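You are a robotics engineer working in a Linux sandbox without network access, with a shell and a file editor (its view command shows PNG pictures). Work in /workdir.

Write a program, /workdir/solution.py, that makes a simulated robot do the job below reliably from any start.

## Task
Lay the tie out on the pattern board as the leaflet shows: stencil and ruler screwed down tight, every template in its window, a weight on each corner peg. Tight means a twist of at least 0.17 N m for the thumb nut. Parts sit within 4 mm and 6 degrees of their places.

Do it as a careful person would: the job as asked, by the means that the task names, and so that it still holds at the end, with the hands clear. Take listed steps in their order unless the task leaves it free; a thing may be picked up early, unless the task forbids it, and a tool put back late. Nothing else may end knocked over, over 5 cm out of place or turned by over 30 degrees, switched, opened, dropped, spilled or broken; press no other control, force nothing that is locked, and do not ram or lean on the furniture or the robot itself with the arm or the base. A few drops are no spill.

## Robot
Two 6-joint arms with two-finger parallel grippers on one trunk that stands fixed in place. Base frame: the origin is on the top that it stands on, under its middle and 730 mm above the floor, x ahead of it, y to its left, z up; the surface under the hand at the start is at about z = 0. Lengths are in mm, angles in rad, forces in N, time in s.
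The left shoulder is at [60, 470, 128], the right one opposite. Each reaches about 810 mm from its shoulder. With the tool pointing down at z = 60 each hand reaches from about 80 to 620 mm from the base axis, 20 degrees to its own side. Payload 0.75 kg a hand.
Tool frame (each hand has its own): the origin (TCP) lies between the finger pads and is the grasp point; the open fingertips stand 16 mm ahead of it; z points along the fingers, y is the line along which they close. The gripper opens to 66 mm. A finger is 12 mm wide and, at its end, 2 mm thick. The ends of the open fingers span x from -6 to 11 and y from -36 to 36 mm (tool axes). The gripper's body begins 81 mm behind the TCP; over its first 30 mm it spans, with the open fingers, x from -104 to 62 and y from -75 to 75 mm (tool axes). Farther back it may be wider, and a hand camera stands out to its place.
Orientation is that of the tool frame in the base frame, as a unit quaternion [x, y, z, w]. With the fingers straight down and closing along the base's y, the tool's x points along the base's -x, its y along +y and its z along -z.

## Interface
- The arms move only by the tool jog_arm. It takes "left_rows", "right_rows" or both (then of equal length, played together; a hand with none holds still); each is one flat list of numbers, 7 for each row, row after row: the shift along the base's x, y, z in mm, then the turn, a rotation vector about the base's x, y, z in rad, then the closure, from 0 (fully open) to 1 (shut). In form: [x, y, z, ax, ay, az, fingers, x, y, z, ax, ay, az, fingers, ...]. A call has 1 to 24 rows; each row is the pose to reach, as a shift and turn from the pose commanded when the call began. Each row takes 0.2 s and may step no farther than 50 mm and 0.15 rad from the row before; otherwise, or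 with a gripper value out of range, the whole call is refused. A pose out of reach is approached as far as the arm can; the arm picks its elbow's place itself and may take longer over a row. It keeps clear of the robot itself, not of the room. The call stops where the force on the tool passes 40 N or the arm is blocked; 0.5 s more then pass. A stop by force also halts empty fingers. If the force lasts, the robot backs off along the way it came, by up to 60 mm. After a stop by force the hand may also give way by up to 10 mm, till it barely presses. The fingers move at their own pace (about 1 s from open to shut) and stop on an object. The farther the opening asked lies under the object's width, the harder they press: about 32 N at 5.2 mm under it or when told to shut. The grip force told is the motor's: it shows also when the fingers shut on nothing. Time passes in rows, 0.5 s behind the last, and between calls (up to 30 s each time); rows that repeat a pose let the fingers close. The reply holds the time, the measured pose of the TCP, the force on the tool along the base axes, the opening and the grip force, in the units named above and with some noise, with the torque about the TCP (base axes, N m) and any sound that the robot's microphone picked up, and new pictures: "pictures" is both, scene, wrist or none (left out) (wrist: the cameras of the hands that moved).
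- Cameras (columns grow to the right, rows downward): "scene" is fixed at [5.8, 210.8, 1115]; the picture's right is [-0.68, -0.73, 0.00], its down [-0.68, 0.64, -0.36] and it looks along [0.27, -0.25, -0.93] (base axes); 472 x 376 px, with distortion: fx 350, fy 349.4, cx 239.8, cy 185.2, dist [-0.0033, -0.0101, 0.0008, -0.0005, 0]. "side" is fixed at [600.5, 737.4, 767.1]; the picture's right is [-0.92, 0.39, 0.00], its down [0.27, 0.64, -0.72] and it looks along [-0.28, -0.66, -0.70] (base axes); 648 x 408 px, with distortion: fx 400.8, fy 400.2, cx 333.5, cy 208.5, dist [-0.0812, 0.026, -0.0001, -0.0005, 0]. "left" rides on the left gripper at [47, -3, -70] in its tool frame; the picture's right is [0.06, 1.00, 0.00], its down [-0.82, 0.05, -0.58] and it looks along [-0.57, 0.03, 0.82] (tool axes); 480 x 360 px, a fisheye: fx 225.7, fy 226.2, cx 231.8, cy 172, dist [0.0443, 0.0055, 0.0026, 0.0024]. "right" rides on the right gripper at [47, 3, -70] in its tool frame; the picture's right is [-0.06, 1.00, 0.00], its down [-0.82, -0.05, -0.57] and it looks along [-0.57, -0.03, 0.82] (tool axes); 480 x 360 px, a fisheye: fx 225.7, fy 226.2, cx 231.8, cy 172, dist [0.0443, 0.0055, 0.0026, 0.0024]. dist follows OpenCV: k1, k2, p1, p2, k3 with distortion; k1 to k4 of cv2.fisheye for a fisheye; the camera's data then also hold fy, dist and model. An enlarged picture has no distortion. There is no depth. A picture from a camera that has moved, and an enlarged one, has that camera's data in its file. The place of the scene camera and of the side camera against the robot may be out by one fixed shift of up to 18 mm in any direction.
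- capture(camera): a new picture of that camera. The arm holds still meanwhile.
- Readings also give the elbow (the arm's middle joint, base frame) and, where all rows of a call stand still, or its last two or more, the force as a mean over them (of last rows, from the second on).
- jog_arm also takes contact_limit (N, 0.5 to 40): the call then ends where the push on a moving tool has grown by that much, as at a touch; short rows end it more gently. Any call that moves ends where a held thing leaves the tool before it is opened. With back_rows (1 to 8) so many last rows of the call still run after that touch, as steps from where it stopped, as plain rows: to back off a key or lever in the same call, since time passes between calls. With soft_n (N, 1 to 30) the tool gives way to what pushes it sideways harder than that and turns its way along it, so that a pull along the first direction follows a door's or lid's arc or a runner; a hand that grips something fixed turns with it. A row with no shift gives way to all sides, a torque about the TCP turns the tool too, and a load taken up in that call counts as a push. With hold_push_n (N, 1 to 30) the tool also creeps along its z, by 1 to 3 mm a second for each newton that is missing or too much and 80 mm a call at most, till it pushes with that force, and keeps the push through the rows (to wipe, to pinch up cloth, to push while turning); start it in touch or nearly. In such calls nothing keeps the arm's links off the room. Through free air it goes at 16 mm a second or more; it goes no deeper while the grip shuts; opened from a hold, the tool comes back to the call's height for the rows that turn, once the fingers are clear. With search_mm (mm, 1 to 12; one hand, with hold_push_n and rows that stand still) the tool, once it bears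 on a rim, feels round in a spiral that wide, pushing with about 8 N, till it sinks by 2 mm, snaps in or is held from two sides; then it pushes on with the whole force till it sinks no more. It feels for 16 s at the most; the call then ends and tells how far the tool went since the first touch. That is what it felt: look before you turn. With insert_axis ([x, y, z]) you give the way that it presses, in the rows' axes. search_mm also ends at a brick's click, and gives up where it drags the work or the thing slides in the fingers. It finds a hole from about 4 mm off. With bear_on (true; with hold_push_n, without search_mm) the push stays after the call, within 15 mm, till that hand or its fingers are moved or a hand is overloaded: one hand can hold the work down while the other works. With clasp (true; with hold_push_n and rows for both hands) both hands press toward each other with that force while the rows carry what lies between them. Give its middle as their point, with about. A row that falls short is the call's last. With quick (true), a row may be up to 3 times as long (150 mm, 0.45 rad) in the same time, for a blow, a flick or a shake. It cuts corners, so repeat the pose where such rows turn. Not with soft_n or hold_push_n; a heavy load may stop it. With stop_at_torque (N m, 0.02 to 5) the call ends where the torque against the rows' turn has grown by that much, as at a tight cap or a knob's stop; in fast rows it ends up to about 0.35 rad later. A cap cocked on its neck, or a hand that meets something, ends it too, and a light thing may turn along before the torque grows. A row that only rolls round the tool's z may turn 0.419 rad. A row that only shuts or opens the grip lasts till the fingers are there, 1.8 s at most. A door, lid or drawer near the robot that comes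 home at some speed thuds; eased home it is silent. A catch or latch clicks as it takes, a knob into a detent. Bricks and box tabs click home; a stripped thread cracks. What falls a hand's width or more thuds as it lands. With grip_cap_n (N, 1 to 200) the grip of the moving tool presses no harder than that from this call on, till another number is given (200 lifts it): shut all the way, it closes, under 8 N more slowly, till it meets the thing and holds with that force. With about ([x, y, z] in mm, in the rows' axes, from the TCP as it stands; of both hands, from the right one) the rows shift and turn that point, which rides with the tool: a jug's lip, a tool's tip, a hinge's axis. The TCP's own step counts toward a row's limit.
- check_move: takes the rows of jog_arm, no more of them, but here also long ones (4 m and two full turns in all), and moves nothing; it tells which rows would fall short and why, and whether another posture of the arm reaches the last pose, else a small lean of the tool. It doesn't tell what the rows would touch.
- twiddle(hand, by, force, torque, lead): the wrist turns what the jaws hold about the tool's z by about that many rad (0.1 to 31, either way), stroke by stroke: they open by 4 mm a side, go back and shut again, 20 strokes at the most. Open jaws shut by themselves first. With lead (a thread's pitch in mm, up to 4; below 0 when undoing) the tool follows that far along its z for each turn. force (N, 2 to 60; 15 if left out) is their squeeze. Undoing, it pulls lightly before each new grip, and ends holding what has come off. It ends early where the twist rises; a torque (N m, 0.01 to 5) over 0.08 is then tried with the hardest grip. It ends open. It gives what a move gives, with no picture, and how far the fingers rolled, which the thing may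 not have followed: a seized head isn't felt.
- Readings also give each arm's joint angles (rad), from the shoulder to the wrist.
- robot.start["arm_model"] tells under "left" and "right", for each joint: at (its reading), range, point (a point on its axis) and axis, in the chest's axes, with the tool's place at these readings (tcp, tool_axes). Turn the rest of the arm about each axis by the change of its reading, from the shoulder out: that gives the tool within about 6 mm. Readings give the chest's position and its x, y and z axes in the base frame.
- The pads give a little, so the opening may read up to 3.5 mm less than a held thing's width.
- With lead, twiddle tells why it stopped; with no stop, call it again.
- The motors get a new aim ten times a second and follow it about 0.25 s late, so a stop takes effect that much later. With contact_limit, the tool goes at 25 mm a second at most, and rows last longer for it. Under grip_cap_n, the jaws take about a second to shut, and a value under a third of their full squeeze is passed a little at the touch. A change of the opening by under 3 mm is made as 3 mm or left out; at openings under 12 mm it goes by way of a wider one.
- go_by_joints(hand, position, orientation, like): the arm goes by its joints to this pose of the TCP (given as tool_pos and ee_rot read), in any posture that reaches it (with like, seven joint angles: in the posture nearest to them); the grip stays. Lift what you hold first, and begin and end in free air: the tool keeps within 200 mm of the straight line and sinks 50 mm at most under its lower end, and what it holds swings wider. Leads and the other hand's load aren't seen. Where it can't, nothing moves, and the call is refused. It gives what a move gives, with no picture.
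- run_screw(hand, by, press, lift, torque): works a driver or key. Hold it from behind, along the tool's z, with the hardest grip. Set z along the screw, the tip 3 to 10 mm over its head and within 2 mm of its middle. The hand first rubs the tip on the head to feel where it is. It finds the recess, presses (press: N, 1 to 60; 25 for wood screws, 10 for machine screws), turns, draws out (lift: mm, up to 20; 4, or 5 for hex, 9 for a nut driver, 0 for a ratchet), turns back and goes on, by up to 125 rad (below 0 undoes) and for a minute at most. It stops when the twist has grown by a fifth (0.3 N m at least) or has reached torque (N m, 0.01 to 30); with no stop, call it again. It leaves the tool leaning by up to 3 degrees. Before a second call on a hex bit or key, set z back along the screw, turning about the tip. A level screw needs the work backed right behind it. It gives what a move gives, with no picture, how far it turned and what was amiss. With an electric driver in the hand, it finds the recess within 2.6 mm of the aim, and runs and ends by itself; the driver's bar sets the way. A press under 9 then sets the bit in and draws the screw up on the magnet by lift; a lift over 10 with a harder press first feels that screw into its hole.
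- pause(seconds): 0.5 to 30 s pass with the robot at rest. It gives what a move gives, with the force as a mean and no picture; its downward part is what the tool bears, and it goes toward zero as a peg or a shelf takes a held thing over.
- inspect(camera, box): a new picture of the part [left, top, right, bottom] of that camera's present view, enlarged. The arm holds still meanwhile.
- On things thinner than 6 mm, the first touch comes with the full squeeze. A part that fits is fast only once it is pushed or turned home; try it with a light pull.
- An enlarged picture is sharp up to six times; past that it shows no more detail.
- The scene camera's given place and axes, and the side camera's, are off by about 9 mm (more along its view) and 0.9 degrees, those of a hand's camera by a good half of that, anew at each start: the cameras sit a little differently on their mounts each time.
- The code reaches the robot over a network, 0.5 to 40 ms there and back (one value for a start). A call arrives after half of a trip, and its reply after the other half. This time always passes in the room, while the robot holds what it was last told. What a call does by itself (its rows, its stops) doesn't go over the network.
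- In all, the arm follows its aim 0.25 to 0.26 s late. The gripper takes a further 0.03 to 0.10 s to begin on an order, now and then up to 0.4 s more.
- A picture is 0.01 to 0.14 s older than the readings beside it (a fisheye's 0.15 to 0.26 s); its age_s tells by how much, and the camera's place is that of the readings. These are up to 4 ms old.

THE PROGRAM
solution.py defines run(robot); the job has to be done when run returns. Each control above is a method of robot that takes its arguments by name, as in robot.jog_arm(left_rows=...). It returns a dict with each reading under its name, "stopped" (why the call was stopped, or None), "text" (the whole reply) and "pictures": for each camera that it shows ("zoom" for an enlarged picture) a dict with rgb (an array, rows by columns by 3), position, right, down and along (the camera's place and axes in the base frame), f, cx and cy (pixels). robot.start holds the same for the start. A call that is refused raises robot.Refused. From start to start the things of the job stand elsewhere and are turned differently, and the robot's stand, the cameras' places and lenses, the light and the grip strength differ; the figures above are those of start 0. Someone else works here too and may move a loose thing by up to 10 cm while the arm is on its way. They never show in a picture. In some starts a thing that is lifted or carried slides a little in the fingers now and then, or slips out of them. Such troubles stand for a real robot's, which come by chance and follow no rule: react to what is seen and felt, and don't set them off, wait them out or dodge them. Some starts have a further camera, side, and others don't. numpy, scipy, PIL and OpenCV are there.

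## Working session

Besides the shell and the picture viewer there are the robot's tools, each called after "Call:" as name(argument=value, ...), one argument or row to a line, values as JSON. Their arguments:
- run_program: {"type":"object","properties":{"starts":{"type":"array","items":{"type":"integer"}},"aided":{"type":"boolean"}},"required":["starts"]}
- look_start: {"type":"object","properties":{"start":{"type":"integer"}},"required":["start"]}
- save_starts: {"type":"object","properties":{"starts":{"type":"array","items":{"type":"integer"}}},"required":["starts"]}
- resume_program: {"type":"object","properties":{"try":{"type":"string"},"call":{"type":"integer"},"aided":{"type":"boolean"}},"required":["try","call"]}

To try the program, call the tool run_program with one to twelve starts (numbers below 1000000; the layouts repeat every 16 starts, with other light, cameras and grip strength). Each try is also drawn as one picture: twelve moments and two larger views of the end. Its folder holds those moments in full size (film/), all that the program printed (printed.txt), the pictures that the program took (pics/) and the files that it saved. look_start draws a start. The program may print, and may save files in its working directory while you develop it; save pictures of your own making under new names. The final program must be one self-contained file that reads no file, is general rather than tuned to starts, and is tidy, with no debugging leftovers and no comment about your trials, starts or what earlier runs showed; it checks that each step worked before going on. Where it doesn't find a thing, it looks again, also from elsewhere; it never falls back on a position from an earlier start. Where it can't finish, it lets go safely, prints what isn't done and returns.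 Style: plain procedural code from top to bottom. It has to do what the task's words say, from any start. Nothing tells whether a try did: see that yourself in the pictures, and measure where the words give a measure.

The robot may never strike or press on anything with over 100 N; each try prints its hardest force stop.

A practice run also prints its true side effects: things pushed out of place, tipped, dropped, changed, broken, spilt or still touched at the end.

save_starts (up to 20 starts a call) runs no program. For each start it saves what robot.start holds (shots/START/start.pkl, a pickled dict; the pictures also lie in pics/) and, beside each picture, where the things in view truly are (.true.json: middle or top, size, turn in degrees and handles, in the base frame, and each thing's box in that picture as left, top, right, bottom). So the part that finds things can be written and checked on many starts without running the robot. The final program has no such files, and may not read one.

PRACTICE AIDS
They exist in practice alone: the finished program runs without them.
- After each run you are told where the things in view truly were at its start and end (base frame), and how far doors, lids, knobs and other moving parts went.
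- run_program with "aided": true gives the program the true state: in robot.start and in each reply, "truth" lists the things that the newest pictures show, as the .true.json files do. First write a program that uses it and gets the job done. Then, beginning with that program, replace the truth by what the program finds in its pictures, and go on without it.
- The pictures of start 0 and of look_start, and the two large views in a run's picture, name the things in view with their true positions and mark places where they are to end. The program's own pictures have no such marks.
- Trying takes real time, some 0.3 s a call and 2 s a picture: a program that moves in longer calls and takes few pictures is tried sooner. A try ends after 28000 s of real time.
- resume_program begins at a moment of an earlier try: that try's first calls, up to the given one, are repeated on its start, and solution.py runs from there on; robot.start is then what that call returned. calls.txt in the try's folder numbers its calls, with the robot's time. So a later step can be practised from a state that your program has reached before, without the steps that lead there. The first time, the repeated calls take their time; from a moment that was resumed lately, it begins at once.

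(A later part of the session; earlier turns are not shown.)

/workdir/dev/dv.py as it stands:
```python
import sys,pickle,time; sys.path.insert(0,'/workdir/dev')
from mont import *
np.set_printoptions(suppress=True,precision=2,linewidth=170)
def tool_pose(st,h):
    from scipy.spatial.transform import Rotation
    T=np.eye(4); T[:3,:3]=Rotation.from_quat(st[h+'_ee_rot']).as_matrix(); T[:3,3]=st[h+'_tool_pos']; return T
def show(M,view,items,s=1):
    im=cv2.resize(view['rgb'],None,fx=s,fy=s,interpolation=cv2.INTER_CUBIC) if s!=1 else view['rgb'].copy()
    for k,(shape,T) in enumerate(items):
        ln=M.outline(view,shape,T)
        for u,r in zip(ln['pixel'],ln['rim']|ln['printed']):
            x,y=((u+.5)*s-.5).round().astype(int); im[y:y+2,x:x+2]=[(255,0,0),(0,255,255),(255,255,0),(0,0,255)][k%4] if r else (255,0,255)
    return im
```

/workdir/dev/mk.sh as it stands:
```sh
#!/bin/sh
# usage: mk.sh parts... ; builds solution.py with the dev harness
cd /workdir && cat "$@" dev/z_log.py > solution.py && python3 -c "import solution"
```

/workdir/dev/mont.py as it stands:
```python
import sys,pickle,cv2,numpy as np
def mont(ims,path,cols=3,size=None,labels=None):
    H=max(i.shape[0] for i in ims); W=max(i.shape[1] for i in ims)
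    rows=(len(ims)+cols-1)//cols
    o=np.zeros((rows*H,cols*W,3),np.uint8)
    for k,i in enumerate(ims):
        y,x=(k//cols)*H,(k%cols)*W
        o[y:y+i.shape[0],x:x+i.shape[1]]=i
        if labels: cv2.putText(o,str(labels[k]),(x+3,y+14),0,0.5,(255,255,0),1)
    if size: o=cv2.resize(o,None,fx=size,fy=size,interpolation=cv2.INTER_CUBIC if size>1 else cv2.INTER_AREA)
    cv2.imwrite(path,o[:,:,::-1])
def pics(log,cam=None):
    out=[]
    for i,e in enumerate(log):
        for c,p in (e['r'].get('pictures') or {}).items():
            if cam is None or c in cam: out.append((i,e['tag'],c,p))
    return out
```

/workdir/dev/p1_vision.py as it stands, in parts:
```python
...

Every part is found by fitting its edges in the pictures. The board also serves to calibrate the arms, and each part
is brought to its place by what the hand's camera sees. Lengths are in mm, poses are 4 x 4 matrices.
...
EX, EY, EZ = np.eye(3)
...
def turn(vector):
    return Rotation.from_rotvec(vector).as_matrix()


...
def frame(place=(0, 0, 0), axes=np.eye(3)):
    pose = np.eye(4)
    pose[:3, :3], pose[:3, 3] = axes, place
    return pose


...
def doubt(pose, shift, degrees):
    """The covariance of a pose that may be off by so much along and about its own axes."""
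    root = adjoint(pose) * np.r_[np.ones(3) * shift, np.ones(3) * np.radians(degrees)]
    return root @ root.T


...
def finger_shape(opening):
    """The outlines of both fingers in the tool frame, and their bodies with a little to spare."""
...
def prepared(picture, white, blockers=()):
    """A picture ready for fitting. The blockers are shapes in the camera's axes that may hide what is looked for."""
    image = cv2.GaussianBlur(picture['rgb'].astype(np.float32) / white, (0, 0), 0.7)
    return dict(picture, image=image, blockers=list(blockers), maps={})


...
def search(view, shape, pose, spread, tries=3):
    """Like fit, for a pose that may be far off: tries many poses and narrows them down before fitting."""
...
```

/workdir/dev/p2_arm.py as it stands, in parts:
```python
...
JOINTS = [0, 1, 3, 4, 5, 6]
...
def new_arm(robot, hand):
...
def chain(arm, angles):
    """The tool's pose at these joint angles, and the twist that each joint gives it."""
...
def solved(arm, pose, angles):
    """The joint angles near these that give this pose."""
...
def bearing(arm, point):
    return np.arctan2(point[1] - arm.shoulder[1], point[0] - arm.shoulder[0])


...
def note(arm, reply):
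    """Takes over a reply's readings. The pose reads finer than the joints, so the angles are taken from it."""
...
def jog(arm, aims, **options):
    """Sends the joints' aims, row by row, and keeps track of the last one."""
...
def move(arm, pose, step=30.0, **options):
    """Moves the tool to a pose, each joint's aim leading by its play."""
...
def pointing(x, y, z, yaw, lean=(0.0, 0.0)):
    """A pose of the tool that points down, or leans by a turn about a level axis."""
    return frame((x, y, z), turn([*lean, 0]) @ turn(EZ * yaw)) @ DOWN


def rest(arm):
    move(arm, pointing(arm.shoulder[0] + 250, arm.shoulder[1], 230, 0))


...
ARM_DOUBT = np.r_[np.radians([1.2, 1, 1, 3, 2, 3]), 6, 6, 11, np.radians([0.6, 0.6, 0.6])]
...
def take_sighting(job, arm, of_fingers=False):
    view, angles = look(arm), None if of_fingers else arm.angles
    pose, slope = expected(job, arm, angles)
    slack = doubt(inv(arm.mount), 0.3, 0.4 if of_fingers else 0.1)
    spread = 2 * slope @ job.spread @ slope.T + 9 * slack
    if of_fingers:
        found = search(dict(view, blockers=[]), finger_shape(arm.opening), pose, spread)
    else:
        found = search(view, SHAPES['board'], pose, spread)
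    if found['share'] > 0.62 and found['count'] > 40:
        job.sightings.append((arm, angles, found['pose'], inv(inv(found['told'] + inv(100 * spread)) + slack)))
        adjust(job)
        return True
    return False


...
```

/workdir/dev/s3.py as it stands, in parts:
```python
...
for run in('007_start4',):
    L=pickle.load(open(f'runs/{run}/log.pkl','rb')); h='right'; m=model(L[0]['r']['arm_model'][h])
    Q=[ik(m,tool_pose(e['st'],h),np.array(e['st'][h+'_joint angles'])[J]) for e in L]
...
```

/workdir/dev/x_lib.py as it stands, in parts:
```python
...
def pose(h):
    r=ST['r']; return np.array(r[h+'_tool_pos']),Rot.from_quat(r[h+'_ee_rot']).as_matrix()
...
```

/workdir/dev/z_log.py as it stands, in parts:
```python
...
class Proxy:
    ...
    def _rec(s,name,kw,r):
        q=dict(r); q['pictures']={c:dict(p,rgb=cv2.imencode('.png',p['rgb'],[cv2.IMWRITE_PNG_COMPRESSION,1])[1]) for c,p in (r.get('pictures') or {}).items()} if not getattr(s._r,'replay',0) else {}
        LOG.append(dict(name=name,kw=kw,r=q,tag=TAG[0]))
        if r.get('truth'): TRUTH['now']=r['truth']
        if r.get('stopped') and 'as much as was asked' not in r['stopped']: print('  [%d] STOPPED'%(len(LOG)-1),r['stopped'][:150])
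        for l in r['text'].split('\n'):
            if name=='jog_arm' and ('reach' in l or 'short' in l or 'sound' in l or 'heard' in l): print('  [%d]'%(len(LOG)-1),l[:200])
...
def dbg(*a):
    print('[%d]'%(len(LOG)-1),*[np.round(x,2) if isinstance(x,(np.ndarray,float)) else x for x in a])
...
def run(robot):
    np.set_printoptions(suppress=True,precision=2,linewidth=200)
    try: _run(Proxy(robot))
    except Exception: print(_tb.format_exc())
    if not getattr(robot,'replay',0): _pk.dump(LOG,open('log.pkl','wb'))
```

```bash
cd /workdir && cat > dev/rp.py <<'E'
import sys,pickle,time,glob; sys.path.insert(0,'/workdir/dev'); sys.path.insert(0,'/workdir')
from dv import *
def load(run):
    run=sorted(glob.glob('/workdir/runs/'+run+'*'))[0] if not run.startswith('/') else run
    return pickle.load(open(run+'/log.pkl','rb'))
def reply(e):
    r=dict(e['r']); r['pictures']={c:dict(p,rgb=cv2.imdecode(p['rgb'],1)) for c,p in r['pictures'].items()}; return r
def pic(e): return list(reply(e)['pictures'].values())[0]
class End(BaseException): pass
class Replay:
    replay=1
    class Refused(Exception): pass
    def __init__(s,L,stop=None): s.L=L; s.i=0; s.stop=stop or len(L); s.start=reply(L[0])
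    def __getattr__(s,name):
        def f(**kw):
            s.i+=1
            if s.i>=min(s.stop+1,len(s.L)) or s.L[s.i]['name']!=name: print('replay ends at',s.i,name); raise End()
            if s.L[s.i]['r'] is None: raise s.Refused(s.L[s.i]['tag'])
            return reply(s.L[s.i])
        return f
def build(*parts):
    import types; M=types.ModuleType('M'); src=''.join(open('/workdir/dev/'+p+'.py').read() for p in parts)
    open('/tmp/_m.py','w').write(src); exec(compile(src,'/tmp/_m.py','exec'),M.__dict__); return M
E
cat > dev/f1.py <<'E'
from rp import *
M=build('p1_vision','p2_arm'); globals().update(M.__dict__)
ims=[]
for run in('009_start0','009_start7'):
    L=load(run); R=Replay(L)
    for h in('left','right'):
        a=new_arm(R,h)
        I=[i for i,e in enumerate(L) if e['name']=='capture' and e['kw']['camera']==h][:3]
        for i in I:
            w=L[i-1]['r'][h+'_gripper_width']; v=prepared(pic(L[i]),a.white)
            sp=np.diag(ARM_DOUBT[6:]**2)*2+9*doubt(inv(a.mount),0.3,0.4)
            f=search(v,finger_shape(w),inv(a.mount),sp); print(run,h,w,f['share'],f['count'],inv(f['pose'])[:3,3]-a.mount[:3,3],L[i]['r'].keys() if i==I[0] and h=='left' else '')
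            ims.append(show(M,v,[(finger_shape(w),f['pose'])]))
mont(ims[:6],'v/a.png',3)
E
python3 dev/f1.py
```

```text
Traceback (most recent call last):
  File "/workdir/dev/f1.py", line 5, in <module>
    L=load(run); R=Replay(L)
  File "/workdir/dev/rp.py", line 5, in load
    return pickle.load(open(run+'/log.pkl','rb'))
                       ~~~~^^^^^^^^^^^^^^^^^^^^^
FileNotFoundError: [Errno 2] No such file or directory: '/workdir/runs/009_start0/log.pkl'
```

View /workdir/v/a.png

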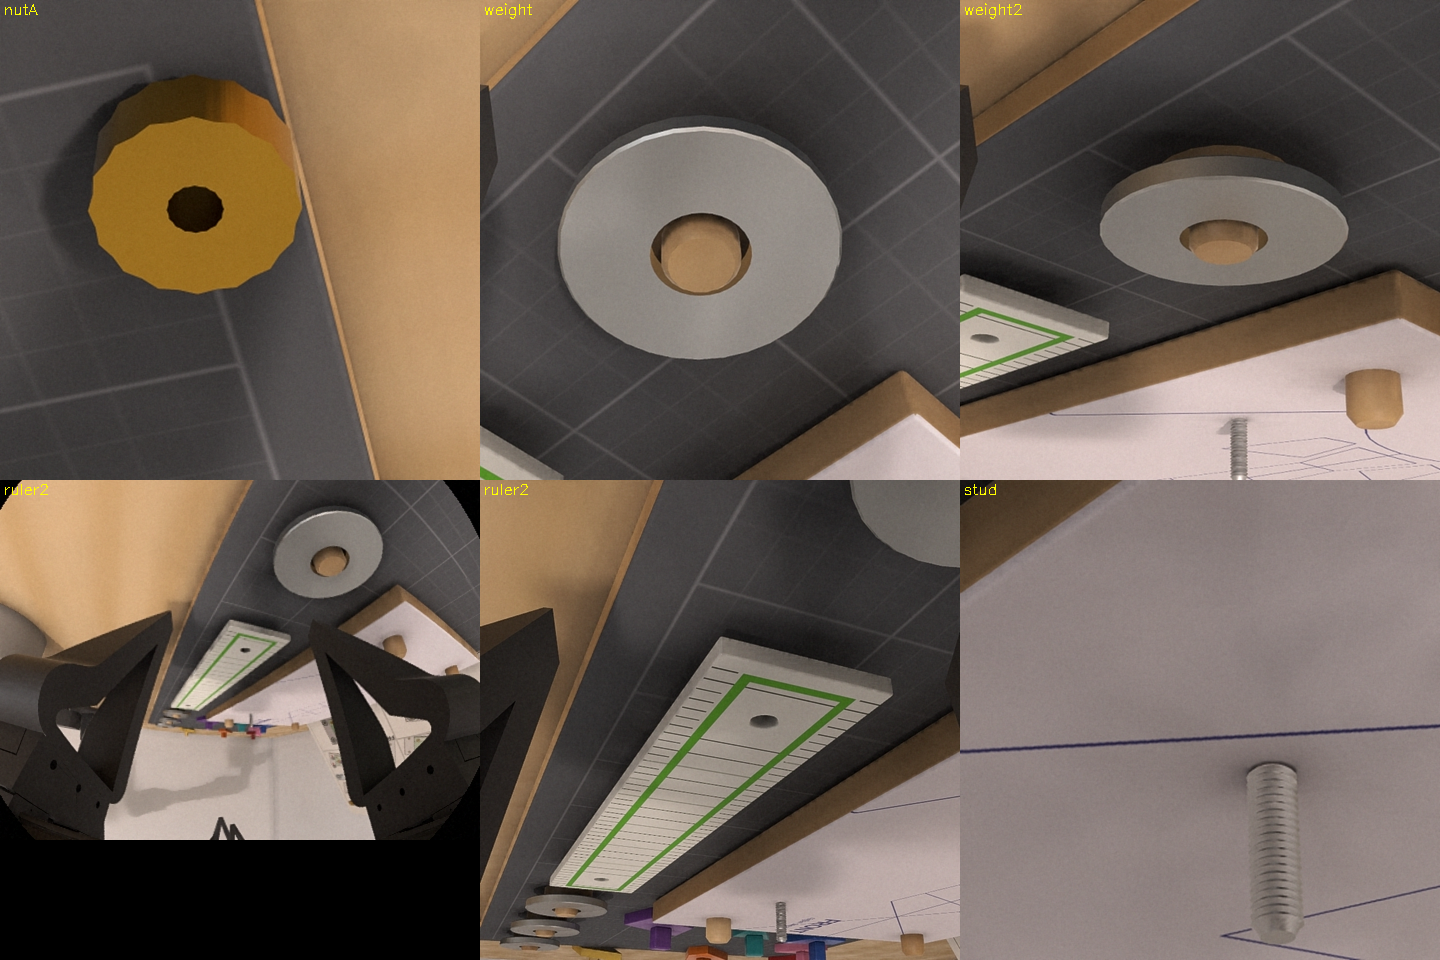

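```bash
cd /workdir && ls -la runs/009_start0 | head -20; tail -5 runs/009_start0/printed.txt; ls -la runs/006_start4/log.pkl; ls runs/009_start0/pics | wc -l
```

```text
total 1376
drwxr-xr-x  4 agent agent    4096 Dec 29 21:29 .
drwxr-xr-x 14 agent agent    4096 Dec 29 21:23 ..
-rw-r--r--  1 agent agent    6362 Jan  1  1970 calls.txt
drwxr-xr-x  2 agent agent    4096 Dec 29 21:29 film
-rw-r--r--  1 agent agent 1328763 Jan  1  1970 film.png
drwxr-xr-x  2 agent agent    4096 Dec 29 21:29 pics
-rw-r--r--  1 agent agent     990 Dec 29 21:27 printed.txt
-rw-r--r--  1 agent agent   40728 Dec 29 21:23 solution.py
-rw-r--r--  1 agent agent    7546 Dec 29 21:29 views.pkl
[172]     down4 [ 1.39  1.81 -1.63]
[199] settle [2.89 2.77 0.03 2.39] [4.69 1.52 0.09 0.13] False 25 [0.28 1.73 0.22 0.14]
[200]     down4 [-0.16 -1.11 -4.9 ]
[227] settle [4.44 3.96 0.54 1.17] [2.38 3.5  0.32 0.26] False 25 [0.16 0.65 0.3  0.16]
[228]     down4 [ 1.34  1.26 -0.97]
-rw-r--r-- 1 agent agent 69827127 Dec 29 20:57 runs/006_start4/log.pkl
136
```

```bash
cd /workdir && sed -i "s/getattr(s._r,'replay',0)/type(s._r).__name__=='Replay'/; s/getattr(robot,'replay',0)/type(robot).__name__=='Replay'/" dev/z_log.py && sed -i "s/if not type/if not type/" dev/z_log.py && grep -n Replay dev/z_log.py && cat > dev/f1.py <<'E'
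from rp import *
M=build('p1_vision','p2_arm'); globals().update(M.__dict__)
ims=[]
for run in('009_start0','009_start7'):
    S=pickle.load(open('shots/%s/start.pkl'%run.split('start')[1],'rb')); R=SimpleNamespace(start=S)
    for h in('left','right'):
        a=new_arm(R,h)
        F=sorted(glob.glob(f'runs/{run}/pics/*_{h}.png'))[1:4]
        for fn,w in zip(F,(66,40,54)):
            v=prepared(dict(S['pictures'][h],rgb=cv2.imread(fn)[:,:,::-1].copy()),a.white)
            sp=np.diag(ARM_DOUBT[6:]**2)*2+9*doubt(inv(a.mount),0.3,0.4)
            f=search(v,finger_shape(w),inv(a.mount),sp); print(run,h,w,f['share'],f['count'],inv(f['pose'])[:3,3]-a.mount[:3,3])
            ims.append(show(M,v,[(finger_shape(w),f['pose'])]))
mont(ims[:6],'v/a.png',3)
E
python3 dev/f1.py
```

```text
10:        q=dict(r); q['pictures']={c:dict(p,rgb=cv2.imencode('.png',p['rgb'],[cv2.IMWRITE_PNG_COMPRESSION,1])[1]) for c,p in (r.get('pictures') or {}).items()} if not type(s._r).__name__=='Replay' else {}
30:    if not type(robot).__name__=='Replay': _pk.dump(LOG,open('log.pkl','wb'))
009_start0 left 66 0.0 0 [-0.  0.  0.]
009_start0 left 40 0.0 0 [-0.  0.  0.]
009_start0 left 54 0.0 0 [-0.  0.  0.]
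009_start0 right 66 0.0 0 [ 0. -0. -0.]
009_start0 right 40 0.0 0 [ 0. -0. -0.]
009_start0 right 54 0.0 0 [ 0. -0. -0.]
009_start7 left 66 0.0 0 [-0.  0.  0.]
009_start7 left 40 0.0 0 [-0.  0.  0.]
009_start7 left 54 0.0 0 [-0.  0.  0.]
009_start7 right 66 0.0 0 [ 0.  0. -0.]
009_start7 right 40 0.0 0 [ 0.  0. -0.]
009_start7 right 54 0.0 0 [ 0.  0. -0.]
```

```bash
cd /workdir && sed -i "s/search(v,finger_shape(w),/search(v,dict(finger_shape(w),hulls=[]),/; s/\[(finger_shape(w),f/[(dict(finger_shape(w),hulls=[]),f/" dev/f1.py && python3 dev/f1.py
```

```text
009_start0 left 66 1.0 154 [ 4.85 -4.83 -5.31]
009_start0 left 40 1.0 154 [ 4.92 -4.93 -5.42]
009_start0 left 54 1.0 154 [ 4.89 -4.89 -5.32]
009_start0 right 66 0.961038961038961 148 [0.59 2.85 3.36]
009_start0 right 40 0.987012987012987 152 [0.61 3.12 3.26]
009_start0 right 54 0.9935064935064936 153 [0.61 2.89 3.38]
009_start7 left 66 0.922077922077922 142 [-0.49 -2.21 -0.49]
009_start7 left 40 0.9545454545454546 147 [-0.42 -2.32 -0.48]
009_start7 left 54 1.0 154 [-0.45 -2.22 -0.38]
009_start7 right 66 0.8961038961038961 138 [-1.1   0.33 -7.43]
009_start7 right 40 0.974025974025974 150 [-1.06  0.41 -7.33]
009_start7 right 54 0.987012987012987 152 [-1.08  0.34 -7.38]
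```

View /workdir/v/a.png

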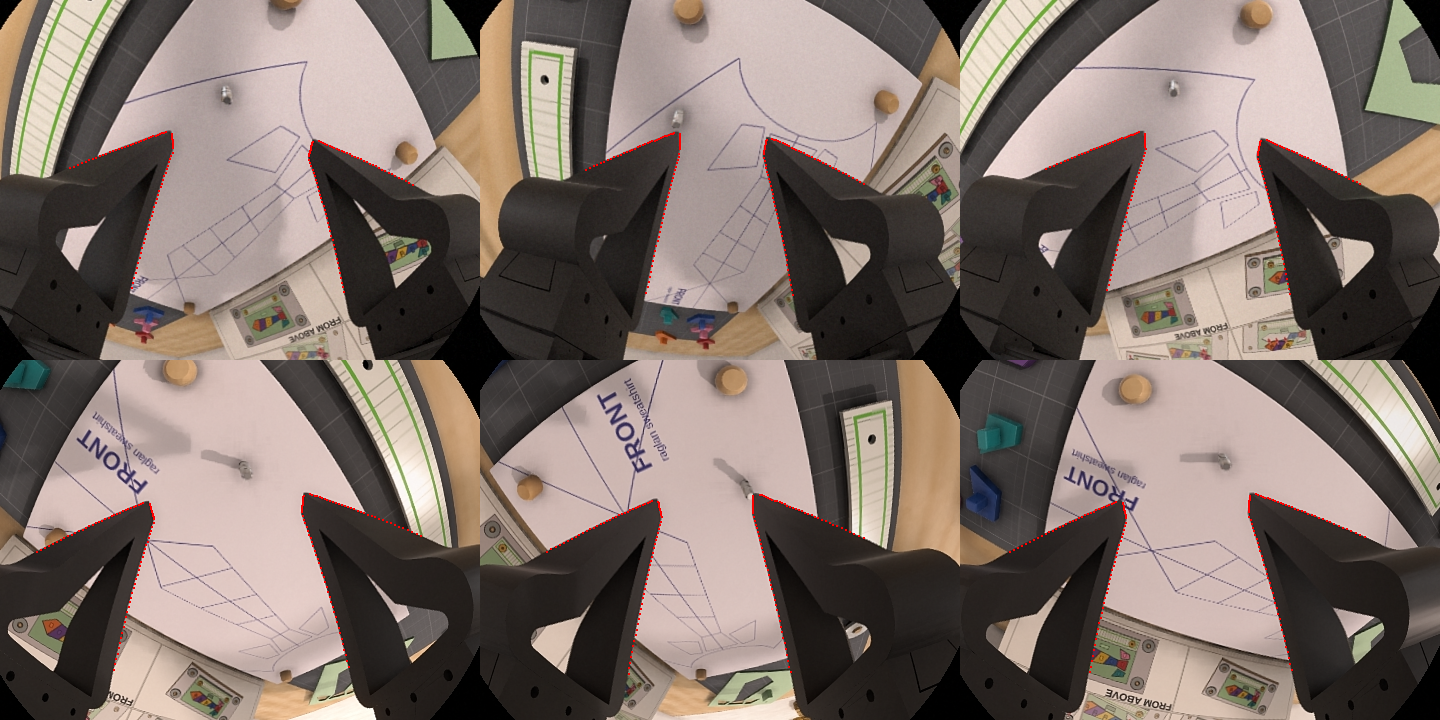

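```bash
cd /workdir && sed -i "s/search(dict(view, blockers=\[\]), finger_shape(arm.opening), pose, spread)/search(dict(view, blockers=[]), dict(finger_shape(arm.opening), hulls=[]), pose, spread)/" dev/p2_arm.py && cat > dev/e7.py <<'E'

def run(robot):
    arms=[new_arm(robot,h) for h in('left','right')]
    rest(arms[0]); a=arms[1]
    move(a,pointing(380,-90,90,0.8)); jog(a,[a.aim]*12); OUT=[]
    def go(tag,aims):
        jog(a,aims); OUT.append((tag,np.array(aims),a.angles.copy(),a.pose.copy()))
    for j in (4,5,0):
      for st in (0.4,1.5):
        e=np.eye(6)[j]/1000
        go('pre',[a.aim+e*30]*8)
        for k in range(14): go('j%d %.1f'%(j+1,st),[a.aim+e*st]*2)
      for k in range(10): go('j%d ramp8x1'%(j+1),[a.aim+e*(i+1) for i in range(8)])
      for k in range(10): go('j%d step8'%(j+1),[a.aim+e*8]*8)
      go('back',[a.aim-e*110]*2+[a.aim-e*220]*10)
    for j in (3,):
        e=np.eye(6)[j]/1000
        go('j4 big',[a.aim+e*80])
        for k in range(6): go('j4 big',[a.aim])
        go('j4 big',[a.aim-e*80])
        for k in range(6): go('j4 big',[a.aim])
    _pk.dump(OUT,open('out.pkl','wb'))
E
dev/mk.sh dev/p1_vision.py dev/p2_arm.py dev/e7.py
```

```text
(no output)
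```

Call:
run_program(
  starts=[0],
)

```text
start 0: the program ran to its end; ended at 235 s after 156 calls; force stops 0; side effects: none; picture: runs/010_start0/film.png
truly, at the start (base frame, mm): pattern board middle [395.0, -10.0, 28.0], turned -90.0 degrees; tie stencil middle [427.0, 365.0, 21.0], turned -124.0 degrees; guide ruler middle [230.0, -10.0, 20.0], turned -90.0 degrees; knot template middle [510.0, -437.0, 21.0], turned -137.0 degrees; upper blade template middle [452.0, -275.0, 21.0], turned -176.0 degrees; middle blade template middle [303.0, -459.0, 19.0], turned 18.0 degrees; lower blade template middle [310.0, -260.0, 21.0], turned -100.0 degrees; tip template middle [408.0, -424.0, 21.0], turned -114.0 degrees; collar template middle [474.0, -335.0, 21.0], turned -110.0 degrees; collar template middle [391.0, -265.0, 21.0], turned -75.0 degrees; pattern weight middle [228.0, 175.0, 20.0], turned -90.0 degrees; pattern weight middle [228.0, -195.0, 20.0], turned -90.0 degrees; pattern weight middle [228.0, -285.0, 20.0], turned -90.0 degrees; pattern weight middle [228.0, -375.0, 20.0], turned -90.0 degrees; thumb nut middle [106.0, 351.0, 8.0], turned -86.0 degrees; thumb nut middle [212.0, 418.0, 17.0], turned -103.0 degrees
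truly, at the end (base frame, mm): pattern board middle [395.0, -10.0, 28.0], turned -90.0 degrees; tie stencil middle [427.0, 365.0, 21.0], turned -124.0 degrees; guide ruler middle [230.0, -10.0, 20.0], turned -90.0 degrees; knot template middle [510.0, -437.0, 21.0], turned -137.0 degrees; upper blade template middle [452.0, -275.0, 21.0], turned -176.0 degrees; middle blade template middle [303.0, -459.0, 19.0], turned 18.0 degrees; lower blade template middle [310.0, -260.0, 21.0], turned -100.0 degrees; tip template middle [408.0, -424.0, 21.0], turned -114.0 degrees; collar template middle [474.0, -335.0, 21.0], turned -110.0 degrees; collar template middle [391.0, -265.0, 21.0], turned -75.0 degrees; pattern weight middle [228.0, 175.0, 20.0], turned -90.0 degrees; pattern weight middle [228.0, -195.0, 20.0], turned -90.0 degrees; pattern weight middle [228.0, -285.0, 20.0], turned -90.0 degrees; pattern weight middle [228.0, -375.0, 20.0], turned -90.0 degrees; thumb nut middle [106.0, 351.0, 8.0], turned -86.0 degrees; thumb nut middle [212.0, 418.0, 17.0], turned -103.0 degrees
REFUSED jog_arm row 1 steps farther than a row can; nothing moved
Traceback (most recent call last):
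  File "solution.py", line 845, in run
    try: _run(Proxy(robot))
         ~~~~^^^^^^^^^^^^^^
  File "solution.py", line 810, in run
    go('back',[a.aim-e*110]*2+[a.aim-e*220]*10)
    ~~^^^^^^^^^^^^^^^^^^^^^^^^^^^^^^^^^^^^^^^^^
  File "solution.py", line 802, in go
    jog(a,aims); OUT.append((tag,np.array(aims),a.angles.copy(),a.pose.copy()))
    ~~~^^^^^^^^
  File "solution.py", line 624, in jog
    reply = note(arm, arm.robot.jog_arm(**{arm.hand + '_rows': [float(value) for value in rows]}, **options))
                      ~~~~~~~~~~~~~~~~~^^^^^^^^^^^^^^^^^^^^^^^^^^^^^^^^^^^^^^^^^^^^^^^^^^^^^^^^^^^^^^^^^^^^^
  File "solution.py", line 835, in f
    try: r=getattr(s._r,name)(**kw)
           ~~~~~~~~~~~~~~~~~~^^^^^^
Refused: row 1 steps farther than a row can; nothing moved
```

```bash
cd /workdir && cat > dev/s4.py <<'E'
from rp import *
O=pickle.load(open(sorted(glob.glob('runs/*/out.pkl'))[-1],'rb'))
import itertools
for tag,g in itertools.groupby(O,lambda o:o[0]):
    g=list(g)
    if tag[0]!='j': continue
    j=int(tag[1])-1; lag=np.array([o[1][-1]-o[2] for o in g])*1000; q=np.array([o[2] for o in g])*1000
    print(tag,'lag',' '.join('%.1f'%x for x in lag[:,j]),'| others sd',q.std(0).round(1))
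E
python3 dev/s4.py
```

```text
Traceback (most recent call last):
  File "/workdir/dev/s4.py", line 2, in <module>
    O=pickle.load(open(sorted(glob.glob('runs/*/out.pkl'))[-1],'rb'))
                       ~~~~~~~~~~~~~~~~~~~~~~~~~~~~~~~~~~~^^^^
IndexError: list index out of range
```

```bash
cd /workdir && cat > dev/s4.py <<'E'
from rp import *
M=build('p1_vision','p2_arm'); globals().update(M.__dict__)
L=load('010'); a=new_arm(Replay(L),'right'); C=a.pose.copy(); O=[]
for e in L[1:]:
    if not e['r'] or 'right_rows' not in e['kw']: continue
    r=np.array(e['kw']['right_rows'][-7:]); C=frame(C[:3,3]+r[:3],turn(r[3:6])@C[:3,:3]); note(a,e['r']); O.append((solved(a,C,a.angles),a.angles))
O=np.array(O)[2:]*1000; k=0
print('first lag',(O[0,0]-O[0,1]))
for j in(4,5,0):
    for tag,n in (('pre',1),('0.4',14),('pre',1),('1.5',14),('ramp',10),('step',10),('back',1)):
        g=O[k:k+n]; k+=n
        if n>1: print('j',j+1,tag,'lag',' '.join('%.1f'%x for x in g[:,0,j]-g[:,1,j]),'| others sd',g[:,1].std(0).round(1))
E
python3 dev/s4.py
```

```text
first lag [  7.14   3.01 -14.68  -9.4    9.19  -1.24]
j 5 0.4 lag 10.0 10.4 9.6 10.4 7.3 8.2 8.8 9.6 10.0 10.6 11.4 12.3 13.1 13.9 | others sd [0.6 0.4 2.1 0.6 1.4 0.5]
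j 5 1.5 lag 15.0 16.3 17.7 6.6 7.7 9.2 10.7 12.5 14.2 5.8 6.9 8.2 9.3 14.4 | others sd [0.5 0.5 1.  0.8 8.3 0.7]
j 5 ramp lag 13.4 10.7 13.2 12.2 14.0 11.8 12.8 9.3 9.1 9.5 | others sd [ 0.6  0.7  1.5  0.6 24.4  0.9]
j 5 step lag 8.9 9.4 10.5 16.1 8.6 9.2 11.2 7.0 12.5 12.9 | others sd [ 0.4  1.1  1.7  0.6 22.9  1. ]
j 6 0.4 lag 7.9 8.1 8.5 9.1 9.5 2.7 1.6 2.0 2.4 2.8 3.1 4.1 4.4 4.8 | others sd [0.6 0.3 1.5 0.7 2.  4. ]
j 6 1.5 lag 10.3 4.1 5.5 7.7 9.1 8.9 2.3 3.6 5.1 6.7 1.2 2.7 4.2 5.7 | others sd [0.5 0.6 2.3 1.  2.2 7.8]
j 6 ramp lag 5.7 7.5 7.2 8.6 6.9 1.1 5.3 7.2 2.8 1.9 | others sd [ 0.5  0.4  1.5  1.3  3.3 24.7]
j 6 step lag 1.7 6.3 2.5 2.5 2.3 6.6 6.0 6.0 7.2 7.2 | others sd [ 0.3  0.6  1.1  0.7  1.  21.7]
j 1 0.4 lag 6.5 6.8 7.0 7.6 7.8 8.1 8.3 8.2 7.0 7.4 7.6 5.2 5.4 5.6 | others sd [2.2 0.7 1.5 0.5 1.9 0.8]
j 1 1.5 lag 2.6 4.0 5.3 3.9 5.7 7.0 8.3 8.8 6.1 5.9 4.6 6.2 7.5 8.7 | others sd [5.  0.7 1.3 1.3 1.  1. ]
j 1 ramp lag 11.0 9.3 8.6 6.9 11.2 7.9 8.8 9.5 9.2 8.8 | others sd [23.1  1.   2.4  1.3  2.7  0.7]
j 1 step lag 6.8 4.7 8.8 7.3 7.0 7.1 7.7 8.2 7.4 7.8 | others sd [22.3  0.7  1.   0.6  0.7  1.4]
```

```bash
cd /workdir && cat >> dev/s4.py <<'E'
np.set_printoptions(precision=1)
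E=[e for e in L[1:] if e['r'] and 'right_rows' in e['kw']][2:]
for k in list(range(15,30))+list(range(51,81)):
    print(k,O[k,0]-O[k,1],np.array(E[k]['r']['right_tool_pos']),np.array(E[k]['r']['right_joint angles'])[JOINTS]*1000)
E
python3 dev/s4.py | tail -45
```

```text
15 [  6.3   2.3 -21.8 -11.1  13.3   2.5] [ 369.2 -100.8   82.2] [ 869.  541. 1276.   10. 1400.   63.]
16 [  6.2   2.5 -22.2 -11.1  15.    2.3] [ 369.1 -100.8   82.2] [ 869.  541. 1276.   10. 1400.   63.]
17 [  5.4   3.4 -23.7  -9.4  16.3   1.2] [ 368.8 -101.1   82.2] [ 869.  541. 1276.   10. 1401.   63.]
18 [  5.4   3.3 -23.7  -9.3  17.7   3.7] [ 368.8 -101.1   82.2] [ 871.  541. 1278.    9. 1401.   63.]
19 [  4.8   2.5 -21.9  -8.4   6.6   2.9] [ 367.4 -102.6   82.5] [ 871.  541. 1278.   10. 1412.   61.]
20 [  4.7   2.3 -21.2  -8.4   7.7   2.8] [ 367.4 -102.5   82.6] [ 871.  541. 1278.   10. 1412.   61.]
21 [  4.7   2.3 -21.2  -8.4   9.2   2.8] [ 367.4 -102.5   82.6] [ 871.  541. 1276.   10. 1412.   63.]
22 [  4.7   2.3 -21.2  -8.4  10.7   2.8] [ 367.4 -102.5   82.6] [ 871.  541. 1276.   10. 1412.   63.]
23 [  4.7   2.2 -21.5  -8.4  12.5   2.8] [ 367.4 -102.5   82.5] [ 871.  541. 1278.   10. 1412.   63.]
24 [  4.5   2.4 -21.9  -8.4  14.2   2.6] [ 367.3 -102.5   82.5] [ 871.  539. 1278.    9. 1412.   63.]
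25 [  5.5   3.2 -23.5  -9.3   5.8   3.7] [ 366.  -104.5   82.6] [ 871.  539. 1278.   10. 1422.   63.]
26 [  5.4   3.  -22.9  -9.3   6.9   3.6] [ 366.  -104.4   82.7] [ 871.  539. 1278.   10. 1422.   63.]
27 [  5.2   2.7 -22.4  -9.3   8.2   3.4] [ 366.  -104.3   82.7] [ 871.  539. 1278.   10. 1422.   63.]
28 [  5.4   2.6 -21.8  -9.3   9.3   3.6] [ 366.1 -104.3   82.8] [ 871.  539. 1278.   10. 1422.   63.]
29 [  5.6   3.6 -23.9 -10.1  14.4   4. ] [ 366.2 -104.1   82.7] [ 871.  539. 1278.   10. 1421.   63.]
51 [  3.3   4.6 -17.1  -7.5  12.3   7.5] [374.4 -93.5  84.1] [ 873.  541. 1269.    7. 1365.   89.]
52 [  3.3   3.8 -16.9  -7.5  12.8   7.9] [374.5 -93.4  83.8] [ 873.  541. 1271.    7. 1363.   89.]
53 [  3.2   3.9 -17.4  -7.5  13.3   8.1] [374.4 -93.4  83.7] [ 873.  541. 1271.    7. 1363.   89.]
54 [  3.2   4.3 -18.5  -7.5  13.9   8.5] [374.3 -93.5  83.6] [ 873.  541. 1271.    7. 1363.   89.]
55 [  3.3   3.3 -17.8  -7.5  14.2   9.1] [374.5 -93.4  83.3] [ 873.  541. 1272.    7. 1361.   89.]
56 [  3.3   3.8 -18.9  -7.5  14.9   9.5] [374.4 -93.5  83.2] [ 873.  541. 1272.    7. 1361.   89.]
57 [  3.2   4.4 -20.6  -7.7  16.    2.7] [374.2 -93.6  83. ] [ 873.  541. 1272.    7. 1361.   96.]
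58 [  2.1   3.8 -20.4  -6.   11.    1.6] [373.4 -94.2  82.8] [ 873.  541. 1272.    7. 1365.   96.]
59 [  2.1   3.8 -20.4  -6.   11.    2. ] [373.4 -94.2  82.8] [ 873.  541. 1272.    7. 1365.   96.]
60 [  2.1   3.8 -20.4  -6.   11.    2.4] [373.4 -94.2  82.8] [ 873.  541. 1272.    5. 1365.   96.]
61 [  2.1   3.7 -20.6  -6.   11.3   2.8] [373.4 -94.2  82.7] [ 873.  541. 1272.    5. 1365.   96.]
62 [  1.9   3.9 -21.   -6.   11.5   3.1] [373.3 -94.2  82.7] [ 873.  541. 1272.    5. 1365.   96.]
63 [  2.3   4.4 -21.9  -7.   10.1   4.1] [373.  -94.6  82.7] [ 873.  541. 1272.    5. 1367.   96.]
64 [  2.2   4.3 -21.3  -7.    9.6   4.4] [373.  -94.5  82.8] [ 873.  541. 1272.    5. 1367.   96.]
65 [  2.2   4.3 -21.3  -7.    9.7   4.8] [373.  -94.5  82.8] [ 873.  541. 1272.    5. 1367.   96.]
66 [  2.1   4.4 -21.7  -7.   12.    8.7] [373.2 -94.2  82.7] [ 873.  541. 1272.    5. 1365.  124.]
67 [  2.2   3.3 -20.2  -7.   11.6  10.3] [373.4 -94.   82.6] [ 873.  541. 1274.    5. 1363.  124.]
68 [  2.5   3.9 -21.5  -8.   15.1   4.1] [373.6 -93.7  82.5] [ 874.  541. 1274.    5. 1361.  131.]
69 [  2.3   4.1 -21.9  -8.   15.2   5.5] [373.5 -93.7  82.5] [ 874.  541. 1274.    5. 1361.  131.]
70 [  2.9   3.  -20.5  -9.   13.1   7.7] [373.5 -93.8  82.4] [ 874.  541. 1274.    5. 1361.  131.]
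71 [  2.7   3.2 -21.1  -9.   13.6   9.1] [373.4 -93.8  82.3] [ 874.  541. 1274.    5. 1361.  131.]
72 [  1.6   4.3 -22.9  -6.3  15.1   8.9] [373.3 -93.9  82.3] [ 874.  541. 1274.    5. 1361.  131.]
73 [  1.7   3.7 -24.   -6.5  16.8   2.3] [373.3 -93.9  81.7] [ 874.  541. 1278.    5. 1360.  138.]
74 [  1.5   3.9 -24.6  -6.5  17.3   3.6] [373.2 -93.9  81.6] [ 874.  541. 1278.    5. 1360.  138.]
75 [  1.5   4.4 -25.5  -6.5  17.7   5.1] [373.1 -94.   81.6] [ 874.  541. 1278.    5. 1360.  138.]
76 [  1.5   4.3 -25.7  -6.5  18.    6.7] [373.1 -94.   81.5] [ 874.  539. 1278.    5. 1360.  138.]
77 [  1.6   4.3 -25.8  -6.7  18.    1.2] [373.1 -94.   81.5] [ 874.  539. 1278.    5. 1360.  145.]
78 [  1.6   4.9 -26.6  -6.7  18.4   2.7] [373.  -94.1  81.5] [ 874.  539. 1279.    5. 1360.  145.]
79 [  1.6   4.8 -26.8  -6.7  18.7   4.2] [373.  -94.1  81.4] [ 874.  539. 1279.    5. 1358.  147.]
80 [  1.6   4.8 -26.9  -6.7  18.7   5.7] [373.  -94.1  81.4] [ 874.  539. 1279.    5. 1358.  147.]
```

```bash
cd /workdir && cat > dev/e7.py <<'E'

def run(robot):
    arms=[new_arm(robot,h) for h in('left','right')]
    rest(arms[0]); a=arms[1]; rng=np.random.default_rng(0)
    move(a,pointing(380,-90,90,0.8)); jog(a,[a.aim]*6); base=a.aim.copy()
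    for name,A,nb,nh in (('A',[8,16,14,16,24,16],2,2),('A long',[8,16,14,16,24,16],3,5),('B',[16,28,-24,-28,-36,30],2,3),('C',[12,20,20,20,26,20],1,2),('D',[24,32,32,32,32,32],3,3)):
        A=np.array(A)/1000; R=[]; P=[]
        for k in range(12):
            aim=base+rng.uniform(-2,2,6)/1000
            jog(a,[aim-A]*nb+[aim]*nh); R.append((aim-a.angles)*1000); P.append((a.pose-chain(a,aim)[0])[:3,3])
        R=np.array(R); P=np.array(P)@turn(EZ*bearing(a,a.pose[:3,3]))
        dbg(name,'lag',R.mean(0),'sd',R.std(0),'rad/tan/z sd',P.std(0)); print(R.T.round(1))
    p=a.pose.copy()
    for k in range(4): jog(a,[a.aim]*3); dbg('creep',(a.pose-p)[:3,3])
    for k in range(5): jog(a,[a.aim+np.eye(6)[1]*0.008]*2); dbg('j2',(a.pose-p)[:3,3])
E
dev/mk.sh dev/p1_vision.py dev/p2_arm.py dev/e7.py
```

```text
(no output)
```

Call:
run_program(
  starts=[0,5],
)

```text
start 0: the program ran to its end; ended at 113 s after 72 calls; force stops 0; side effects: none; picture: runs/011_start0/film.png
truly, at the start (base frame, mm): pattern board middle [395.0, -10.0, 28.0], turned -90.0 degrees; tie stencil middle [427.0, 365.0, 21.0], turned -124.0 degrees; guide ruler middle [230.0, -10.0, 20.0], turned -90.0 degrees; knot template middle [510.0, -437.0, 21.0], turned -137.0 degrees; upper blade template middle [452.0, -275.0, 21.0], turned -176.0 degrees; middle blade template middle [303.0, -459.0, 19.0], turned 18.0 degrees; lower blade template middle [310.0, -260.0, 21.0], turned -100.0 degrees; tip template middle [408.0, -424.0, 21.0], turned -114.0 degrees; collar template middle [474.0, -335.0, 21.0], turned -110.0 degrees; collar template middle [391.0, -265.0, 21.0], turned -75.0 degrees; pattern weight middle [228.0, 175.0, 20.0], turned -90.0 degrees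; pattern weight middle [228.0, -195.0, 20.0], turned -90.0 degrees; pattern weight middle [228.0, -285.0, 20.0], turned -90.0 degrees; pattern weight middle [228.0, -375.0, 20.0], turned -90.0 degrees; thumb nut middle [106.0, 351.0, 8.0], turned -86.0 degrees; thumb nut middle [212.0, 418.0, 17.0], turned -103.0 degrees
truly, at the end (base frame, mm): pattern board middle [395.0, -10.0, 28.0], turned -90.0 degrees; tie stencil middle [427.0, 365.0, 21.0], turned -124.0 degrees; guide ruler middle [230.0, -10.0, 20.0], turned -90.0 degrees; knot template middle [510.0, -437.0, 21.0], turned -137.0 degrees; upper blade template middle [452.0, -275.0, 21.0], turned -176.0 degrees; middle blade template middle [303.0, -459.0, 19.0], turned 18.0 degrees; lower blade template middle [310.0, -260.0, 21.0], turned -100.0 degrees; tip template middle [408.0, -424.0, 21.0], turned -114.0 degrees; collar template middle [474.0, -335.0, 21.0], turned -110.0 degrees; collar template middle [391.0, -265.0, 21.0], turned -75.0 degrees; pattern weight middle [228.0, 175.0, 20.0], turned -90.0 degrees; pattern weight middle [228.0, -195.0, 20.0], turned -90.0 degrees; pattern weight middle [228.0, -285.0, 20.0], turned -90.0 degrees; pattern weight middle [228.0, -375.0, 20.0], turned -90.0 degrees; thumb nut middle [106.0, 351.0, 8.0], turned -86.0 degrees; thumb nut middle [212.0, 418.0, 17.0], turned -103.0 degrees
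-2.6]
 [ 1.   3.6 -8.8 -2.9 -3.2 -3.2 -0.7  4.7 -4.8 -1.2 -0.3  0.8]
 [11.9 14.7  8.6  5.8  7.4  9.5  8.8  6.8  7.3 10.9  9.3 12.2]]
[27] A long lag [ 5.81  6.15 11.12 -1.25  1.37  9.71] sd [2.34 1.19 4.98 1.81 3.42 2.4 ] rad/tan/z sd [0.82 1.14 1.68]
[[ 5.9  3.   0.9  3.3  4.6  6.9  5.9  9.7  8.2  7.2  7.   6.9]
 [ 6.8  5.3  7.3  7.9  6.6  6.9  7.3  6.   5.6  4.6  6.   3.6]
 [ 1.   5.8 14.9 11.8 16.5  8.3 11.3 17.2 13.8 13.2 15.4  4.2]
 [-2.3  0.8 -1.1 -0.5 -0.7  1.9 -2.9  0.  -4.5 -1.  -4.1 -0.7]
 [ 8.3  4.7 -1.   5.  -1.4  1.8 -0.7 -3.6 -1.4  1.9 -1.5  4.5]
 [ 8.2  8.1  5.   7.8 11.2 11.1 14.5 12.3 11.1  8.1  9.3  9.7]]
[39] B lag [ 8.93  8.49  1.75 -5.99 -6.97 11.03] sd [2.06 1.62 2.36 2.25 2.55 3.9 ] rad/tan/z sd [0.46 0.81 0.71]
[[  6.    8.5   9.7   8.7   7.3  10.3   4.8  10.   12.6  11.1   9.5   8.5]
 [  7.7  12.7   8.7  10.5   7.2   9.1   7.2   8.2   7.    9.    7.7   6.9]
 [  5.6  -1.    3.4  -1.3   4.8   2.2   3.3  -1.1  -0.7  -0.1   2.6   3.2]
 [ -3.4  -7.7  -9.2  -2.7  -3.6  -7.4  -3.1  -5.2  -7.9  -5.9  -9.1  -6.5]
 [ -9.8  -9.1  -9.6  -2.3 -11.2  -8.2  -6.3  -4.3  -6.9  -4.6  -5.1  -6.4]
 [  6.5  10.9  11.5  10.2   5.3  11.4   5.1  13.2  19.6  11.3  14.1  13.3]]
[51] C lag [ 5.06  5.54 12.86  1.21 -0.56  6.42] sd [1.17 1.29 2.98 1.53 2.59 2.97] rad/tan/z sd [0.74 0.5  1.02]
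[[ 6.9  4.1  5.6  3.7  3.3  5.5  6.9  5.1  3.7  4.6  5.2  6.2]
 [ 5.1  4.2  4.9  4.6  8.2  6.7  6.1  5.7  5.2  7.6  4.   4.4]
 [17.9 11.2 16.7  9.3  7.9 14.7 16.5 13.4 10.  12.7 11.5 12.6]
 [ 1.9  0.4  2.5  2.9  2.5 -0.6 -1.3 -0.8  2.   2.5  2.7 -0.2]
 [-0.5  1.7  1.4  1.7  2.1 -3.6 -4.4 -2.6 -0.1  2.   1.  -5.3]
 [ 7.7  8.5  5.   6.5  2.  10.4 10.   7.2  1.   4.7  4.2  9.8]]
[63] D lag [ 6.28  5.37 19.04 -0.19 -1.88  9.52] sd [1.83 3.35 4.83 1.81 4.53 3.17] rad/tan/z sd [0.64 0.89 1.3 ]
[[  4.1   7.5   8.9   4.4   4.1   9.5   5.8   5.5   7.5   4.7   5.3   7.9]
 [  9.5  11.6   9.5   3.7   4.    4.1   4.4   6.3   2.1   3.    6.8  -0.6]
 [ 14.5  15.   18.9  23.6  24.   19.7  18.5  14.6  22.7  12.4  15.4  29.4]
 [  0.9   1.6  -2.9  -0.7   0.2   1.7   1.5  -0.2  -2.7  -0.9   2.2  -3.1]
 [  5.6  -0.6  -5.9  -3.4  -6.    0.4  -1.7   2.   -2.3   3.8  -2.5 -11.9]
 [  6.9   8.7  11.5   5.2   7.6  14.5   8.1  10.7  16.3   6.2   9.7   8.8]]
[64] creep [ 0.3  0.4 -0.3]
[65] creep [ 0.1  0.3 -0.5]
[66] creep [-0.1  0.4 -0.9]
[67] creep [-0.2  0.3 -1.1]
[68] j2 [-0.4 -0.1 -3.1]
[69] j2 [-1.9 -1.8 -8.7]
[70] j2 [ -1.8  -1.6 -10.7]
[71] j2 [ -3.   -3.  -16.9]
[72] j2 [ -3.   -2.7 -19.1]

start 5: the program ran to its end; ended at 115 s after 72 calls; force stops 0; side effects: none; picture: runs/011_start5/film.png
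truly, at the start (base frame, mm): pattern board middle [390.0, -1.0, 28.0], turned -90.0 degrees; tie stencil middle [407.0, 400.0, 21.0], turned 19.0 degrees; guide ruler middle [225.0, -3.0, 20.0], turned -90.0 degrees; knot template middle [389.0, -328.0, 21.0], turned -70.0 degrees; upper blade template middle [303.0, -352.0, 21.0], turned -70.0 degrees; middle blade template middle [340.0, -441.0, 21.0], turned -171.0 degrees; lower blade template middle [308.0, -252.0, 21.0], turned -100.0 degrees; tip template middle [450.0, -411.0, 21.0], turned -148.0 degrees; collar template middle [473.0, -326.0, 21.0], turned -110.0 degrees; collar template middle [398.0, -264.0, 21.0], turned 163.0 degrees; pattern weight middle [222.0, 182.0, 20.0], turned -90.0 degrees; pattern weight middle [225.0, -188.0, 20.0], turned -90.0 degrees; pattern weight middle [226.0, -278.0, 20.0], turned -90.0 degrees; pattern weight middle [227.0, -368.0, 20.0], turned -90.0 degrees; thumb nut middle [209.0, 401.0, 17.0], turned -91.0 degrees; thumb nut middle [76.0, 256.0, 8.0], turned -12.0 degrees
truly, at the end (base frame, mm): pattern board middle [390.0, -1.0, 28.0], turned -90.0 degrees; tie stencil middle [407.0, 400.0, 21.0], turned 19.0 degrees; guide ruler middle [225.0, -3.0, 20.0], turned -90.0 degrees; knot template middle [389.0, -328.0, 21.0], turned -70.0 degrees; upper blade template middle [303.0, -352.0, 21.0], turned -70.0 degrees; middle blade template middle [340.0, -441.0, 21.0], turned -171.0 degrees; lower blade template middle [308.0, -252.0, 21.0], turned -100.0 degrees; tip template middle [450.0, -411.0, 21.0], turned -148.0 degrees; collar template middle [473.0, -326.0, 21.0], turned -110.0 degrees; collar template middle [398.0, -264.0, 21.0], turned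 163.0 degrees; pattern weight middle [222.0, 182.0, 20.0], turned -90.0 degrees; pattern weight middle [225.0, -188.0, 20.0], turned -90.0 degrees; pattern weight middle [226.0, -278.0, 20.0], turned -90.0 degrees; pattern weight middle [227.0, -368.0, 20.0], turned -90.0 degrees; thumb nut middle [209.0, 401.0, 17.0], turned -91.0 degrees; thumb nut middle [76.0, 256.0, 8.0], turned -12.0 degrees
 -1.6  0.2]
 [-0.9  1.3  8.5 10.9 13.1  7.5 11.8 15.5  9.1  8.8  1.  -2.4]
 [10.5  9.6  8.2 17.   6.4 10.1 10.4  3.7 10.   9.1 12.8 11.6]]
[27] A long lag [ 7.43  2.87  5.52 -0.3   5.65 10.74] sd [2.07 2.19 7.74 2.03 5.72 2.83] rad/tan/z sd [1.22 0.84 2.19]
[[ 5.   5.8  6.8  8.3  5.9  9.6 12.7  8.1  5.6  8.4  7.3  5.9]
 [ 0.6 -0.5  0.   2.5  3.1  1.   2.3  5.3  4.9  3.6  6.1  5.6]
 [25.   5.4  4.5  3.5  5.6  3.4 -4.6 -1.1 13.  11.8 -3.6  3.5]
 [ 0.5 -2.   0.7 -2.3  3.  -0.8 -2.8  0.   2.9 -3.7  0.5  0.3]
 [-7.1 11.4  8.3  7.6  8.1  8.7  8.2 12.4 -1.9  0.3  9.9  1.9]
 [ 6.9  7.4 12.  11.1  9.5 16.7 14.6 13.1 10.9  9.5  8.3  8.9]]
[39] B lag [ 7.71  8.97 -2.58 -3.71 -3.12  9.72] sd [1.75 4.25 6.56 2.11 3.62 2.59] rad/tan/z sd [1.09 0.65 1.08]
[[  5.    7.    9.7  10.2   6.5   6.1   6.8   6.8   6.1   8.5   9.3  10.4]
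 [  6.2   4.6  10.2   6.1   7.3  16.5  19.    8.3   9.    5.4   6.3   8.7]
 [ -2.5   1.8 -11.   -1.   -3.4 -13.  -14.6   0.5   1.7   6.4   5.1  -0.9]
 [ -1.6  -3.2  -5.5  -6.3  -1.8  -0.1  -4.   -5.3  -1.6  -5.   -7.3  -2.8]
 [ -4.1  -2.3   3.   -3.8  -2.4   2.   -0.6  -4.5  -1.5  -8.7 -10.   -4.4]
 [  4.7   8.   14.8  10.4  10.9   7.9   8.8   8.6   9.4   8.   13.   12.1]]
[51] C lag [5.36 7.04 5.63 0.46 1.77 6.66] sd [3.44 1.42 5.17 2.63 3.49 4.34] rad/tan/z sd [0.97 1.53 1.4 ]
[[11.   8.6  9.5  6.9  3.5  5.   6.1  6.1  5.8  2.8 -0.8 -0.2]
 [ 9.4  7.7  6.7  6.6  9.8  8.3  6.8  6.2  5.6  6.   5.   6.2]
 [ 1.8 -5.7  7.3 15.8  2.7  4.8 11.2  7.   6.8  9.3  4.8  1.7]
 [ 0.1  3.2 -3.9 -0.7  0.7 -1.5  3.3 -1.7 -2.5  2.6  5.4  0.6]
 [ 4.5  8.5  2.2 -3.6  3.5 -0.1  1.6  3.  -4.9 -0.5  4.4  2.6]
 [10.1 10.2 10.8  6.4  8.7  6.2  5.2  8.  10.9  7.  -4.6  1.1]]
[63] D lag [ 2.9  10.02  4.37 -0.01  6.56  6.35] sd [3.04 6.27 7.27 2.81 6.96 3.3 ] rad/tan/z sd [1.35 1.73 2.54]
[[  7.7   6.1   2.5   7.2   4.7   4.4   3.2   0.7  -1.    0.6   0.4  -1.7]
 [ 15.9  17.   16.5  15.1  13.6  10.3   7.1   3.8  15.4   5.7   2.   -2.2]
 [  3.   -1.7   2.9   9.6   3.2   8.2   3.6  14.5 -13.9   0.4  10.8  11.8]
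 [ -1.8  -2.    0.8   3.9  -1.6   4.4   1.5   3.5  -1.7   0.1  -5.2  -2.2]
 [ -2.2   4.9   2.7  -3.9   7.6   3.7  11.9  -0.2  19.9  16.4   7.4  10.5]
 [  9.   10.3   1.4  11.9   9.1   6.6   7.9   5.5   1.1   5.9   4.3   3.2]]
[64] creep [-0.2 -0.2 -0.3]
[65] creep [-0.2 -0.2 -0.5]
[66] creep [-0.4 -0.3 -0.7]
[67] creep [-0.5 -0.3 -0.9]
[68] j2 [-1.4 -1.3 -3.9]
[69] j2 [-2.9 -2.9 -8. ]
[70] j2 [ -2.9  -3.3 -10. ]
[71] j2 [ -3.2  -3.6 -12.5]
[72] j2 [ -4.6  -5.2 -17.5]
```

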